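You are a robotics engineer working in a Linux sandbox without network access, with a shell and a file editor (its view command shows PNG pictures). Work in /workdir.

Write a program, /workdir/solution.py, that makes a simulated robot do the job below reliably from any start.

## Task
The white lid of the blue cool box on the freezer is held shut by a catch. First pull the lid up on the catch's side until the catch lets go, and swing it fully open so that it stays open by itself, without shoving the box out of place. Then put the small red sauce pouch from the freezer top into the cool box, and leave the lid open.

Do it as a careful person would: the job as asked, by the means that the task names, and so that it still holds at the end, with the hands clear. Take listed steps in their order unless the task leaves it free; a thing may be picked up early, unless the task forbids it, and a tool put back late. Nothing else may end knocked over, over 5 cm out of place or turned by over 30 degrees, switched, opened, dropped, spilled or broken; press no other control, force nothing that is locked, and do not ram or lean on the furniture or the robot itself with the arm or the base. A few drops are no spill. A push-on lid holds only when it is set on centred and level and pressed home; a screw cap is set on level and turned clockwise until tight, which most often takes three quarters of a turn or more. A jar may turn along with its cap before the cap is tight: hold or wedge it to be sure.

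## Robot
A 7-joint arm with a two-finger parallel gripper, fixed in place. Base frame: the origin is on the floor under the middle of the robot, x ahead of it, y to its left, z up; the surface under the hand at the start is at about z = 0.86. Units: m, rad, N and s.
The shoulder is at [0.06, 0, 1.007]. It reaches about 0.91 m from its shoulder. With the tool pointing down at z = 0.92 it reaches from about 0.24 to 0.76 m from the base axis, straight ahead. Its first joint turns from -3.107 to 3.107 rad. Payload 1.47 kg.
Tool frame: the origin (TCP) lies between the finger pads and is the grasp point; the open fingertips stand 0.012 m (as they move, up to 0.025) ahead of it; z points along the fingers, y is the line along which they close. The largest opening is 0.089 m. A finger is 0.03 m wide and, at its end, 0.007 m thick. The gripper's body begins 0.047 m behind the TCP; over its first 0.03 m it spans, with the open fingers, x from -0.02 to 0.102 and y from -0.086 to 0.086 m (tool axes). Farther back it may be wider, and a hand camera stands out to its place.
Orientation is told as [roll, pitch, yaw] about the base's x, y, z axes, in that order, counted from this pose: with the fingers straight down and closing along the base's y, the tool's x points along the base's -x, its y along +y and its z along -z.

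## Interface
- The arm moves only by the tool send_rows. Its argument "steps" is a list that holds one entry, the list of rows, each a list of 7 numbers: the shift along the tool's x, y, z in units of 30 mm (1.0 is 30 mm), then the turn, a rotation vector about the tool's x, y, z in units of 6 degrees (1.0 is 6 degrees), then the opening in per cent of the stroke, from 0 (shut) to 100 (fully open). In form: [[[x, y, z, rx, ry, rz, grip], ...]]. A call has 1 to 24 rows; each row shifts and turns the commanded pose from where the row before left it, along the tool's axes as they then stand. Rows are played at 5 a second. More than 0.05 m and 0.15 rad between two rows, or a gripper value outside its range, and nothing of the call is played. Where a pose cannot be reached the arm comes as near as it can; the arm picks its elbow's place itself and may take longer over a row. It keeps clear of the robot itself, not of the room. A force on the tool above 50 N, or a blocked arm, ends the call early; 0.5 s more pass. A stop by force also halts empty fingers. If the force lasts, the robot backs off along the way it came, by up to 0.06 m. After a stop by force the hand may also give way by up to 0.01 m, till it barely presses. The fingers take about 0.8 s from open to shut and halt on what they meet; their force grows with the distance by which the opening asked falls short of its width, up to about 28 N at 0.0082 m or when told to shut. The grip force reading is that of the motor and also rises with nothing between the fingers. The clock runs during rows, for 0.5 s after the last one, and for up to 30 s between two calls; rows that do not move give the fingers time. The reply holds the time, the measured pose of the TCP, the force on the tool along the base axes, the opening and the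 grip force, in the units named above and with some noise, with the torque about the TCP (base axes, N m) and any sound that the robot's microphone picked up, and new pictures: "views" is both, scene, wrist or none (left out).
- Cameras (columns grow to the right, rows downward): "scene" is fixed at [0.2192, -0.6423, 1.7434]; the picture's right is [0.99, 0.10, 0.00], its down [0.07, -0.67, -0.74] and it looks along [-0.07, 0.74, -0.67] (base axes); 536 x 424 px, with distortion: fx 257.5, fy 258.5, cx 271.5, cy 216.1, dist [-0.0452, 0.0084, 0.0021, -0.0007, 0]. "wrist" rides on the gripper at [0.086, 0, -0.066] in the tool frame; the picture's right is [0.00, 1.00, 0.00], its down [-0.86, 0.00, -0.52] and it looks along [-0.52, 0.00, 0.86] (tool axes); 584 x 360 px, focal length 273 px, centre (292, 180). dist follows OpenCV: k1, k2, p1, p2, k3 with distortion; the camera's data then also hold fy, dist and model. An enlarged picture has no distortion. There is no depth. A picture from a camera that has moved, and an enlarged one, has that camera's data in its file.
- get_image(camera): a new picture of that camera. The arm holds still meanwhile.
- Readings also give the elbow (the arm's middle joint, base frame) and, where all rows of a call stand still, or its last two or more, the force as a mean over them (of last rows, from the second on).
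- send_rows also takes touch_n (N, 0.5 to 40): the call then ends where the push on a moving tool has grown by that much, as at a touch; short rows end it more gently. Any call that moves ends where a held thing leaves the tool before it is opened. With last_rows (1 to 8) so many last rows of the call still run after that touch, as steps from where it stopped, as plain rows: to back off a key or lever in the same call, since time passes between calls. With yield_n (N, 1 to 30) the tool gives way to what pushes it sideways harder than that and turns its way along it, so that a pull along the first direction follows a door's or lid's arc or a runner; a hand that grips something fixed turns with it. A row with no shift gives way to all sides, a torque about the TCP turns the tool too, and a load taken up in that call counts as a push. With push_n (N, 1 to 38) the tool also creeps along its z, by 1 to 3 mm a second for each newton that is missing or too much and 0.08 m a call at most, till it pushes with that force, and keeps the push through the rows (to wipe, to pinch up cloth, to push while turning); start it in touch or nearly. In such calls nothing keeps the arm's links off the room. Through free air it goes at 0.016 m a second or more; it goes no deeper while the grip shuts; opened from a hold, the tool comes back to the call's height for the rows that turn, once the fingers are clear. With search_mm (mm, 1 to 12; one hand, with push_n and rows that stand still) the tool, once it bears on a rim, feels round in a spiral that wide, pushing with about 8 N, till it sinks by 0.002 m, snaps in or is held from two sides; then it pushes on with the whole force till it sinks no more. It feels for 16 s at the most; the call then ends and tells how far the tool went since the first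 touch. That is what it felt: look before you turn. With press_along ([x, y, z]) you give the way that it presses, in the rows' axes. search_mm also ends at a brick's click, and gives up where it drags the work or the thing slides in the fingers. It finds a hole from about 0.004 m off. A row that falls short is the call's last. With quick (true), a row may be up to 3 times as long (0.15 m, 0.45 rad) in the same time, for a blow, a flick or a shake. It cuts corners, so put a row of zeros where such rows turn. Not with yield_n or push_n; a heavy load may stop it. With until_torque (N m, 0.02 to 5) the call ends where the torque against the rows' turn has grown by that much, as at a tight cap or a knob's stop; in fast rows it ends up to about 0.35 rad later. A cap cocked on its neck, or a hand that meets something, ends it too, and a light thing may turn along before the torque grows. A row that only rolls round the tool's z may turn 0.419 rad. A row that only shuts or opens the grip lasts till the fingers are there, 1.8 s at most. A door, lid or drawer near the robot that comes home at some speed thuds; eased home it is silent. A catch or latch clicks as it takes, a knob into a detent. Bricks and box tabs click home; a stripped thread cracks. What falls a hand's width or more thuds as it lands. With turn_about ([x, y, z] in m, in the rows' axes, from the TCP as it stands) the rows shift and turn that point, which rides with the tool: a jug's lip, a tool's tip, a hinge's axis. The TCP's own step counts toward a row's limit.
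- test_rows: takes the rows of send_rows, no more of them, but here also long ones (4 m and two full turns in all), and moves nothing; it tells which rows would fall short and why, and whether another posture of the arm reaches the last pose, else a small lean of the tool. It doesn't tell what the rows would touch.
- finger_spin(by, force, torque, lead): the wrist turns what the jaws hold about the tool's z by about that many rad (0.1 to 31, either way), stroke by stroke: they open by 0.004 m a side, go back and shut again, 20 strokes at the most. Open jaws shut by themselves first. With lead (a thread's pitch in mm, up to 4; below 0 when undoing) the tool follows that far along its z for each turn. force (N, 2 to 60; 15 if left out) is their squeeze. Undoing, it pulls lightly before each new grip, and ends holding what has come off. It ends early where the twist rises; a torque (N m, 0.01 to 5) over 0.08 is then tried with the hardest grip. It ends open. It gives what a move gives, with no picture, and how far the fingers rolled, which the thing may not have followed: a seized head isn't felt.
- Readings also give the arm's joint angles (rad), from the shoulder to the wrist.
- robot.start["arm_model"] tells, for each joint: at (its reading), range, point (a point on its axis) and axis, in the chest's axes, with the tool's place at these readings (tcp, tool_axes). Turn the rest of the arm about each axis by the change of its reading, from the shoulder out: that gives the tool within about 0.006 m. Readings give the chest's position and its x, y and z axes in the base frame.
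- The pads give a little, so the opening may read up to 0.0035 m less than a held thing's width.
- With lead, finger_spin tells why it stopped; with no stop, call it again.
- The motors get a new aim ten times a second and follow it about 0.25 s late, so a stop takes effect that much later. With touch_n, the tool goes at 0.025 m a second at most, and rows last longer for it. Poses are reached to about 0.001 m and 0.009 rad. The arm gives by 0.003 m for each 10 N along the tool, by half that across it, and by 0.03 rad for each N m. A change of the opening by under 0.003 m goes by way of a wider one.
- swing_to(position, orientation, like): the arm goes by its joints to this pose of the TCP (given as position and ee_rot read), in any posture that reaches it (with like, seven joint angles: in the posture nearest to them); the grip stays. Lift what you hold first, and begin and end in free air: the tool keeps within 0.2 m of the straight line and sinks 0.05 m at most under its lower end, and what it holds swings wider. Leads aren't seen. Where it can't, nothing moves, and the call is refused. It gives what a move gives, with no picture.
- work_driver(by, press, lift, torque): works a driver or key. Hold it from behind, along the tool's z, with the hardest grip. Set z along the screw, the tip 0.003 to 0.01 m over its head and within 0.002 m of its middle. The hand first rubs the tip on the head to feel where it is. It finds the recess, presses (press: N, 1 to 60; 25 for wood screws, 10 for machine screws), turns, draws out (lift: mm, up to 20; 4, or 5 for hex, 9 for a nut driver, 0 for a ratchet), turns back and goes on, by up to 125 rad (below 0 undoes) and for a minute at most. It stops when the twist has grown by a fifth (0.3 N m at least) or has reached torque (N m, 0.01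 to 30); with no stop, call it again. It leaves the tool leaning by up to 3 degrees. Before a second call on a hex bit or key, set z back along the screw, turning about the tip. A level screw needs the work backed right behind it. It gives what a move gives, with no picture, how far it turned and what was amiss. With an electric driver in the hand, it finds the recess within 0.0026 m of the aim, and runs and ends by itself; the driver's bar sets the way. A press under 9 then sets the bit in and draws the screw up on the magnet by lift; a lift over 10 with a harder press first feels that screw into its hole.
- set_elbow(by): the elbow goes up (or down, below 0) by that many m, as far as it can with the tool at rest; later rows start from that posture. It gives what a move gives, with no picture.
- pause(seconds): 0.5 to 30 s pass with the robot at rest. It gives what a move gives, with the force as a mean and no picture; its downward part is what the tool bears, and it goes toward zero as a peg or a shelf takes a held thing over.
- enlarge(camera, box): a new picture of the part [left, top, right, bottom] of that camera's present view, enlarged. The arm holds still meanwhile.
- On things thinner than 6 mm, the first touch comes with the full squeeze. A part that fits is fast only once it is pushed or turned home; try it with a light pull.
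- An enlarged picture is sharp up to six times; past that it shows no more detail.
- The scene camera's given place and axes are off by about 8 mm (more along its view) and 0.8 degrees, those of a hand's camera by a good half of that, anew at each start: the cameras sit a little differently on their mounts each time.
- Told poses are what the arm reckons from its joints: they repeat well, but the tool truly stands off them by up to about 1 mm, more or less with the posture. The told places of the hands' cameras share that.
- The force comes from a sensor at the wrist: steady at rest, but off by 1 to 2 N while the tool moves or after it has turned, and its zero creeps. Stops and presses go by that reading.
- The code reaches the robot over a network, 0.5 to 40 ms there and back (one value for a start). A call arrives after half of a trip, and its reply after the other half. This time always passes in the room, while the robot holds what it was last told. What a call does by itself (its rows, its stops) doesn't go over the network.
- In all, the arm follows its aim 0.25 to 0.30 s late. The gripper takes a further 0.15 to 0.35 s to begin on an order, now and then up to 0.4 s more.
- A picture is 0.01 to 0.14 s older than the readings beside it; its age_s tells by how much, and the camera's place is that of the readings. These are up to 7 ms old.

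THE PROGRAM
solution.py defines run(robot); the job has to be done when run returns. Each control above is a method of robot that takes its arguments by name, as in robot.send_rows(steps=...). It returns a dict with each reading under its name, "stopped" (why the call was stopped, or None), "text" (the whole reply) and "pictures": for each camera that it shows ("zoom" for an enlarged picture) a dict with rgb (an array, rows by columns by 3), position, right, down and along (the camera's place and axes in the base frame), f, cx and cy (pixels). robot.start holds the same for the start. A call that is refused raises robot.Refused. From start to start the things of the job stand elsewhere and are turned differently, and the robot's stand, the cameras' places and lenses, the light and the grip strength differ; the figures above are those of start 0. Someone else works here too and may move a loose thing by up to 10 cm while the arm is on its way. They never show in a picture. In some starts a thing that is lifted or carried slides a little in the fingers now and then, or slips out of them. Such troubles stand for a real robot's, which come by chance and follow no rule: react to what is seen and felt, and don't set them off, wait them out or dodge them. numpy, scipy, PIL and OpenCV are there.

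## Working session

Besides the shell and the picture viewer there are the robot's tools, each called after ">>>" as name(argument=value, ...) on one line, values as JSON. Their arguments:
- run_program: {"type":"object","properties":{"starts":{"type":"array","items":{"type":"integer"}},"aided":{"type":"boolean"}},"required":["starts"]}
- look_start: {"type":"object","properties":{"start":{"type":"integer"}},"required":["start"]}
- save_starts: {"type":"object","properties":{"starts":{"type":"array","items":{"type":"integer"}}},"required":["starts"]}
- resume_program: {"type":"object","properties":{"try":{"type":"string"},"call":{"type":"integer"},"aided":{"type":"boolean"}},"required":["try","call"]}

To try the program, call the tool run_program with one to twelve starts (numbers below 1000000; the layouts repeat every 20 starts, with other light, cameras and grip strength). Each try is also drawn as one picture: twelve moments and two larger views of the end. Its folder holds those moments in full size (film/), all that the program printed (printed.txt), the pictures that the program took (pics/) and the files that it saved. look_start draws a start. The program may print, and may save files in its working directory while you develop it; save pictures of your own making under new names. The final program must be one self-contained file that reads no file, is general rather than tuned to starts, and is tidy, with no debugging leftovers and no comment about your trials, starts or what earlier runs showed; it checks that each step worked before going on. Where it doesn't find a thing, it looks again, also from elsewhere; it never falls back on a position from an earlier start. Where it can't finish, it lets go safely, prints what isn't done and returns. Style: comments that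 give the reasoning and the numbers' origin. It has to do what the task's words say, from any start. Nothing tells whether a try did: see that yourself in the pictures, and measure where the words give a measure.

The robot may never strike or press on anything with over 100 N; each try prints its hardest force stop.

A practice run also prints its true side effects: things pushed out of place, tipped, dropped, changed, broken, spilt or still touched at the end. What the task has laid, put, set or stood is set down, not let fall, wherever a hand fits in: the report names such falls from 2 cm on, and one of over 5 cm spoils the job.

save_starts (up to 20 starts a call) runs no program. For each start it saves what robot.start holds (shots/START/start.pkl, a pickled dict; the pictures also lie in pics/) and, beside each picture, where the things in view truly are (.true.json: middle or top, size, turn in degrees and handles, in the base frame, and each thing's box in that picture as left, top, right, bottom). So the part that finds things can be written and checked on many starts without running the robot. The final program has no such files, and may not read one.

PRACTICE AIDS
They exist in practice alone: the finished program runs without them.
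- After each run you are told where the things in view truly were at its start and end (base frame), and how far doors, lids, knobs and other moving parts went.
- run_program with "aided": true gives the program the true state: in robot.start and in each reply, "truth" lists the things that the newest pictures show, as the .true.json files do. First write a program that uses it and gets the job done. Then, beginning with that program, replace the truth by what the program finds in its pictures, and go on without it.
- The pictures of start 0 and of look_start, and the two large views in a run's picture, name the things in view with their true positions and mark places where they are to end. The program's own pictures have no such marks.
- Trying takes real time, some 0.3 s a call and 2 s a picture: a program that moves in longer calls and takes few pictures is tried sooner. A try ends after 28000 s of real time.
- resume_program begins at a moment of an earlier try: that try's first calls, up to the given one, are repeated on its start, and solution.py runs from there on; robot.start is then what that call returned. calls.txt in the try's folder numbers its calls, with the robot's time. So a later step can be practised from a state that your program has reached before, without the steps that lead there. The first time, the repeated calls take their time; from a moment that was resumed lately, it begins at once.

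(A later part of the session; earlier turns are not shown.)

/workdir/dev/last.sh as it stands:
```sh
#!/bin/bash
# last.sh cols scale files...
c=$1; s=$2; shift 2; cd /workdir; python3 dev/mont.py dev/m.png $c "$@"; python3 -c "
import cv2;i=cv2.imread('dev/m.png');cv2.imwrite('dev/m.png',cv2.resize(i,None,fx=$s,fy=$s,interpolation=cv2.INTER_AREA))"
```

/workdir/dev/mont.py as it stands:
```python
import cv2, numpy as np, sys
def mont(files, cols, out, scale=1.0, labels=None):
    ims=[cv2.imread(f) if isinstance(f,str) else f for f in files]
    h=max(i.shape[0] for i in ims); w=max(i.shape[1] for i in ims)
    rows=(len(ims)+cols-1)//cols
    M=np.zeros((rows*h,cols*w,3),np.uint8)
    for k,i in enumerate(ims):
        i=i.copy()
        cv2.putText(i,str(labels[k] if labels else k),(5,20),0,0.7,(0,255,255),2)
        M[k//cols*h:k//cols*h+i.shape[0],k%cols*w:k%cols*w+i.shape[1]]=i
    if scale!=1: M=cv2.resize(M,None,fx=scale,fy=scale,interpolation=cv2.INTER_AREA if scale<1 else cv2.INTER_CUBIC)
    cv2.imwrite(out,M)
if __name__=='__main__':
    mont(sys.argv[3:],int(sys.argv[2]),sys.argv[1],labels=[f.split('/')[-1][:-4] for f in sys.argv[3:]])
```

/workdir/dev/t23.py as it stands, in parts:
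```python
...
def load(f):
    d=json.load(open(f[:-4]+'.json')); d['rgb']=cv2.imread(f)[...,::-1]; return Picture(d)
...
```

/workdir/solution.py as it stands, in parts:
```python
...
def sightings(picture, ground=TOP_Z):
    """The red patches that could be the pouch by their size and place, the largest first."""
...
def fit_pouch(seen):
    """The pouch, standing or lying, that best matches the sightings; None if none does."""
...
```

```bash
cd /workdir && awk '{printf "%s:%s ", $1, substr($4,1,2)}' runs/030_start205/calls.txt; echo; cat runs/03[01]*/printed.txt | wc -c
```

```text
1:se 2:se 3:pa 4:ge 5:ge 6:se 7:pa 8:ge 9:ge 10:se 11:sw 12:sw 13:sw 14:pa 15:ge 16:sw 17:pa 18:ge 19:se 20:sw 21:sw 22:pa 23:ge 24:se 25:se 26:se 27:pa 28:se 29:pa 30:se 31:se 32:se 33:se 34:se 35:sw 36:sw 37:sw 38:pa 39:ge 40:se 41:sw 42:sw 43:sw 44:pa 45:ge 46:sw 47:sw 48:se 49:pa 50:ge 51:se 52:se 53:pa 54:ge 55:se 56:se 57:se 58:se 59:se 60:pa 61:se 62:pa 63:se 64:pa 65:se 66:pa 67:se 68:se 69:sw 70:sw 71:sw 72:pa 73:ge 74:se 75:sw 76:sw 77:sw 78:pa 79:ge 80:sw 81:sw 82:sw 83:sw 84:se 85:pa 86:ge 87:se 88:se 89:pa 90:ge 91:se 92:se 93:se 94:se 95:se 96:se 97:sw 98:sw 99:pa 100:ge 101:se 102:sw 103:sw 104:sw 105:pa 106:ge 107:sw 108:sw 109:sw 110:se 111:pa 112:ge 113:se 114:se 115:pa 116:ge 117:se 118:se 119:se 120:se 121:se 122:pa 123:ge 124:se 125:pa 126:se 127:pa 128:se 129:pa 130:se 131:pa 132:se 133:pa 134:se 135:sw 136:sw 137:sw 138:pa 139:ge 140:se 141:sw 142:sw 143:sw 144:sw 145:pa 146:ge 
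0
```

```bash
cd /workdir && for s in 210 216 218; do echo $s; awk 'NR>38{printf "%s:%s(%.1f) ", $1, substr($4,1,2), $2-t} {t=$2}' runs/031_start$s/calls.txt; echo; done; python - <<'EOF'
import sys,glob,json,numpy as np
sys.path.insert(0,'/workdir/dev')
from t23 import load
from solution import *
for run in ('030_start205','031_start210','031_start216'):
    print(run)
    for f in sorted(glob.glob('runs/%s/pics/*_wrist.png'%run))[3:]:
        P=load(f); s=sightings(P)
        if s and P.position[2]<1.12:
            p=fit_pouch(s[:1]); print('  ',f[-13:-10],p and (p.numbers[:2].round(3),p.lying))
EOF
for s in 030_start200 030_start205 031_start216; do ls runs/$s/pics/*wrist.png | tail -n 2; done > dev/l.txt; dev/last.sh 2 0.8 $(cat dev/l.txt); cmp solution.py runs/031_start219/solution.py && echo same
```

```text
210
39:ge(0.0) 40:sw(1.5) 41:se(1.9) 42:pa(1.0) 43:ge(0.0) 44:se(0.9) 45:se(2.9) 46:pa(1.0) 47:ge(0.0) 48:se(0.9) 49:se(3.4) 50:se(2.3) 51:se(1.4) 52:se(0.6) 53:se(2.4) 54:sw(1.4) 55:sw(1.4) 56:sw(1.4) 57:sw(1.4) 58:sw(1.1) 59:pa(1.0) 60:ge(0.0) 61:se(1.4) 62:sw(1.5) 63:sw(1.4) 64:sw(1.5) 65:pa(1.0) 66:ge(0.0) 67:sw(1.5) 68:se(1.9) 69:pa(1.1) 70:ge(0.0) 71:se(0.8) 72:se(2.9) 73:pa(1.0) 74:ge(0.0) 75:se(0.9) 76:se(3.4) 77:se(2.2) 78:se(1.9) 79:se(0.8) 80:se(2.3) 81:sw(1.5) 82:sw(1.4) 83:sw(1.4) 84:sw(1.4) 85:sw(1.3) 86:pa(1.0) 87:ge(0.0) 88:se(1.3) 89:sw(1.5) 90:sw(1.5) 91:sw(1.4) 92:pa(1.0) 93:ge(0.0) 94:sw(1.5) 95:se(2.2) 96:pa(1.0) 97:ge(0.0) 98:se(0.9) 99:se(2.8) 100:pa(1.0) 101:ge(0.0) 102:se(0.9) 103:se(3.5) 104:se(2.1) 105:se(1.5) 106:se(5.4) 107:pa(1.0) 108:ge(0.0) 109:se(2.6) 110:pa(1.1) 111:se(4.1) 112:pa(1.1) 113:se(2.6) 114:pa(1.1) 115:se(1.3) 116:pa(1.1) 117:se(3.4) 118:sw(1.5) 119:sw(1.5) 120:pa(1.0) 121:ge(0.0) 122:se(1.8) 123:sw(1.6) 124:sw(1.4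) 125:sw(1.4) 126:sw(1.2) 127:pa(1.0) 128:ge(0.0) 
216
39:ge(0.1) 40:sw(1.3) 41:sw(1.2) 42:sw(1.0) 43:se(2.0) 44:pa(1.0) 45:ge(0.0) 46:se(0.9) 47:se(2.8) 48:pa(1.0) 49:ge(0.0) 50:se(0.9) 51:se(3.4) 52:se(2.2) 53:se(1.5) 54:se(1.4) 55:pa(1.1) 56:se(3.4) 57:pa(1.1) 58:se(2.4) 59:pa(1.1) 60:se(1.3) 61:pa(1.1) 62:se(1.1) 63:se(2.2) 64:sw(1.3) 65:sw(1.3) 66:pa(1.0) 67:ge(0.0) 68:se(1.4) 69:sw(1.5) 70:sw(1.4) 71:sw(1.5) 72:pa(1.0) 73:ge(0.0) 74:sw(1.6) 75:sw(1.3) 76:se(1.9) 77:pa(1.0) 78:ge(0.0) 79:se(0.9) 80:se(2.9) 81:pa(1.0) 82:ge(0.0) 83:se(0.9) 84:se(3.4) 85:se(2.2) 86:se(1.5) 87:se(4.5) 88:pa(1.1) 89:ge(0.0) 90:se(2.7) 91:pa(1.1) 92:se(4.2) 93:pa(1.1) 94:se(2.2) 95:pa(1.1) 96:se(1.3) 97:pa(1.1) 98:se(3.4) 99:sw(1.3) 100:sw(1.2) 101:pa(1.0) 102:ge(0.0) 103:se(2.0) 104:sw(1.4) 105:sw(1.3) 106:sw(1.4) 107:sw(1.1) 108:pa(1.0) 109:ge(0.0) 
218
39:sw(1.5) 40:pa(1.0) 41:ge(0.0) 42:sw(1.4) 43:sw(1.2) 44:sw(1.3) 45:se(1.9) 46:pa(1.0) 47:ge(0.0) 48:se(0.8) 49:se(2.9) 50:pa(1.0) 51:ge(0.0) 52:se(0.9) 53:se(3.4) 54:se(2.1) 55:se(1.7) 56:se(5.3) 57:pa(1.0) 58:ge(0.0) 59:se(2.5) 60:pa(1.1) 61:se(4.2) 62:pa(1.1) 63:se(2.1) 64:pa(1.1) 65:se(1.3) 66:pa(1.1) 67:se(3.4) 68:sw(1.4) 69:sw(1.4) 70:sw(1.5) 71:pa(1.0) 72:ge(0.0) 73:se(2.1) 74:sw(1.6) 75:sw(1.3) 76:sw(1.4) 77:sw(1.1) 78:pa(1.0) 79:ge(0.0) 
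030_start205
   067 (array([0.51 , 0.249]), False)
   110 (array([0.423, 0.039]), True)
   140 (array([0.397, 0.024]), True)
031_start210
   058 (array([ 0.477, -0.261]), False)
   092 (array([ 0.485, -0.262]), False)
   124 (array([ 0.49 , -0.264]), False)
031_start216
   061 (array([0.496, 0.127]), False)
   101 (array([ 0.442, -0.019]), False)
same
```

View /workdir/dev/m.png

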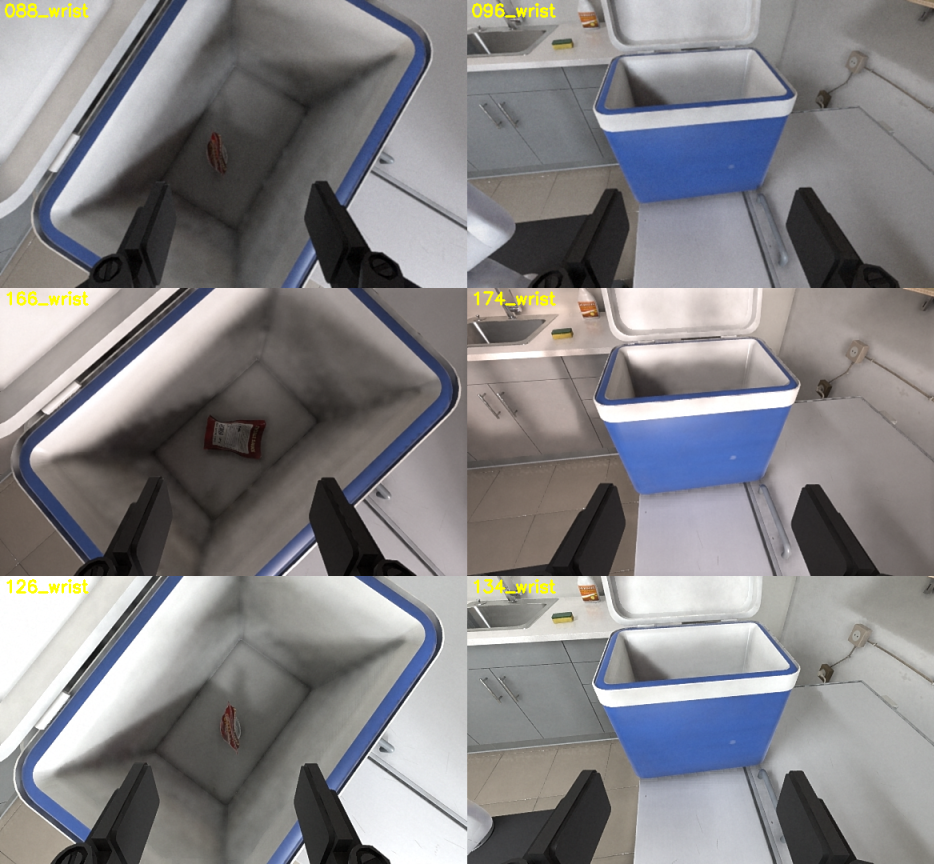

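```bash
cd /workdir && ls -la --time-style=full-iso solution.py && wc -l solution.py && python -m py_compile solution.py && echo compiled && ls -d --time-style=full-iso -l runs/* 2>/dev/null | tail -4; echo '--- file access / leftovers'; grep -nE 'open\(|pickle|np\.load|imread|imwrite|\.save\(|truth|DEBUG|TODO' solution.py; echo '--- prints'; grep -n 'print(' solution.py; echo '--- trial words'; grep -niE '\b(trial|trials|start [0-9]+|earlier run|practice)\b' solution.py; echo '--- head'; sed -n 1,30p solution.py
```

```text
-rw-r--r-- 1 agent agent 59697 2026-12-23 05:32:18.176357954 +0000 solution.py
1266 solution.py
compiled
drwxr-xr-x 4 agent agent 4096 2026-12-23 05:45:31.128391400 +0000 runs/031_start216
drwxr-xr-x 4 agent agent 4096 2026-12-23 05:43:42.068386800 +0000 runs/031_start217
drwxr-xr-x 4 agent agent 4096 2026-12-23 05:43:15.072385661 +0000 runs/031_start218
drwxr-xr-x 4 agent agent 4096 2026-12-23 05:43:37.992386628 +0000 runs/031_start219
--- file access / leftovers
--- prints
1266:        print(f"Not done: {', '.join(step for step in steps if not steps[step])} ({why})")
--- trial words
752:        # The band is 0.258 m from the hinge. The tips start 2 mm off it, and once they are
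--- head
"""Open the cool box by the tab of its lid, then put the red sauce pouch inside it.

The box and the pouch are located by fitting their shapes to the blue and the red in the
pictures. Every move is first played on a model of the arm and checked for room. The last
millimetres to the lid's tab and to the box's floor are found by touch.
"""
from itertools import islice, product

import cv2
import numpy as np
from scipy import ndimage
from scipy.optimize import least_squares
from scipy.spatial.transform import Rotation

TOP_Z = 0.86                # the freezer top, from the robot's description
UP = np.array([0.0, 0.0, 1.0])
TOOL_DOWN = np.diag([-1.0, 1.0, -1.0])      # the tool's axes where ee_rot reads zero

# The cool box, measured by triangulation, in its own frame: origin on the freezer top under
# its middle, x along the hinge, y from the catch toward the hinge, z up.
BOX_FOOT = (0.176, 0.121, 0.030)    # half length, half depth and corner radius at the foot
BOX_BAND = (0.1855, 0.128, 0.037)   # the same at the white band under the rim
BAND_Z, RIM_Z, LID_Z = 0.254, 0.290, 0.363      # band's lower edge, rim, top of the shut lid
BLUE_RIM = (0.170, 0.113, 0.025)    # the blue strip on the rim, which the shut lid hides
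CAVITY = (0.158, 0.102)             # half sizes inside, taken halfway down the tapered liner
FLOOR_Z = 0.030                     # the floor inside
HINGE = np.array([0.0, 0.130, 0.291])
LID_OPEN = np.radians(105)          # where the lid rests against its stop

# The pouch's outline, fitted to pictures from all round: height, half width, half thickness.
```

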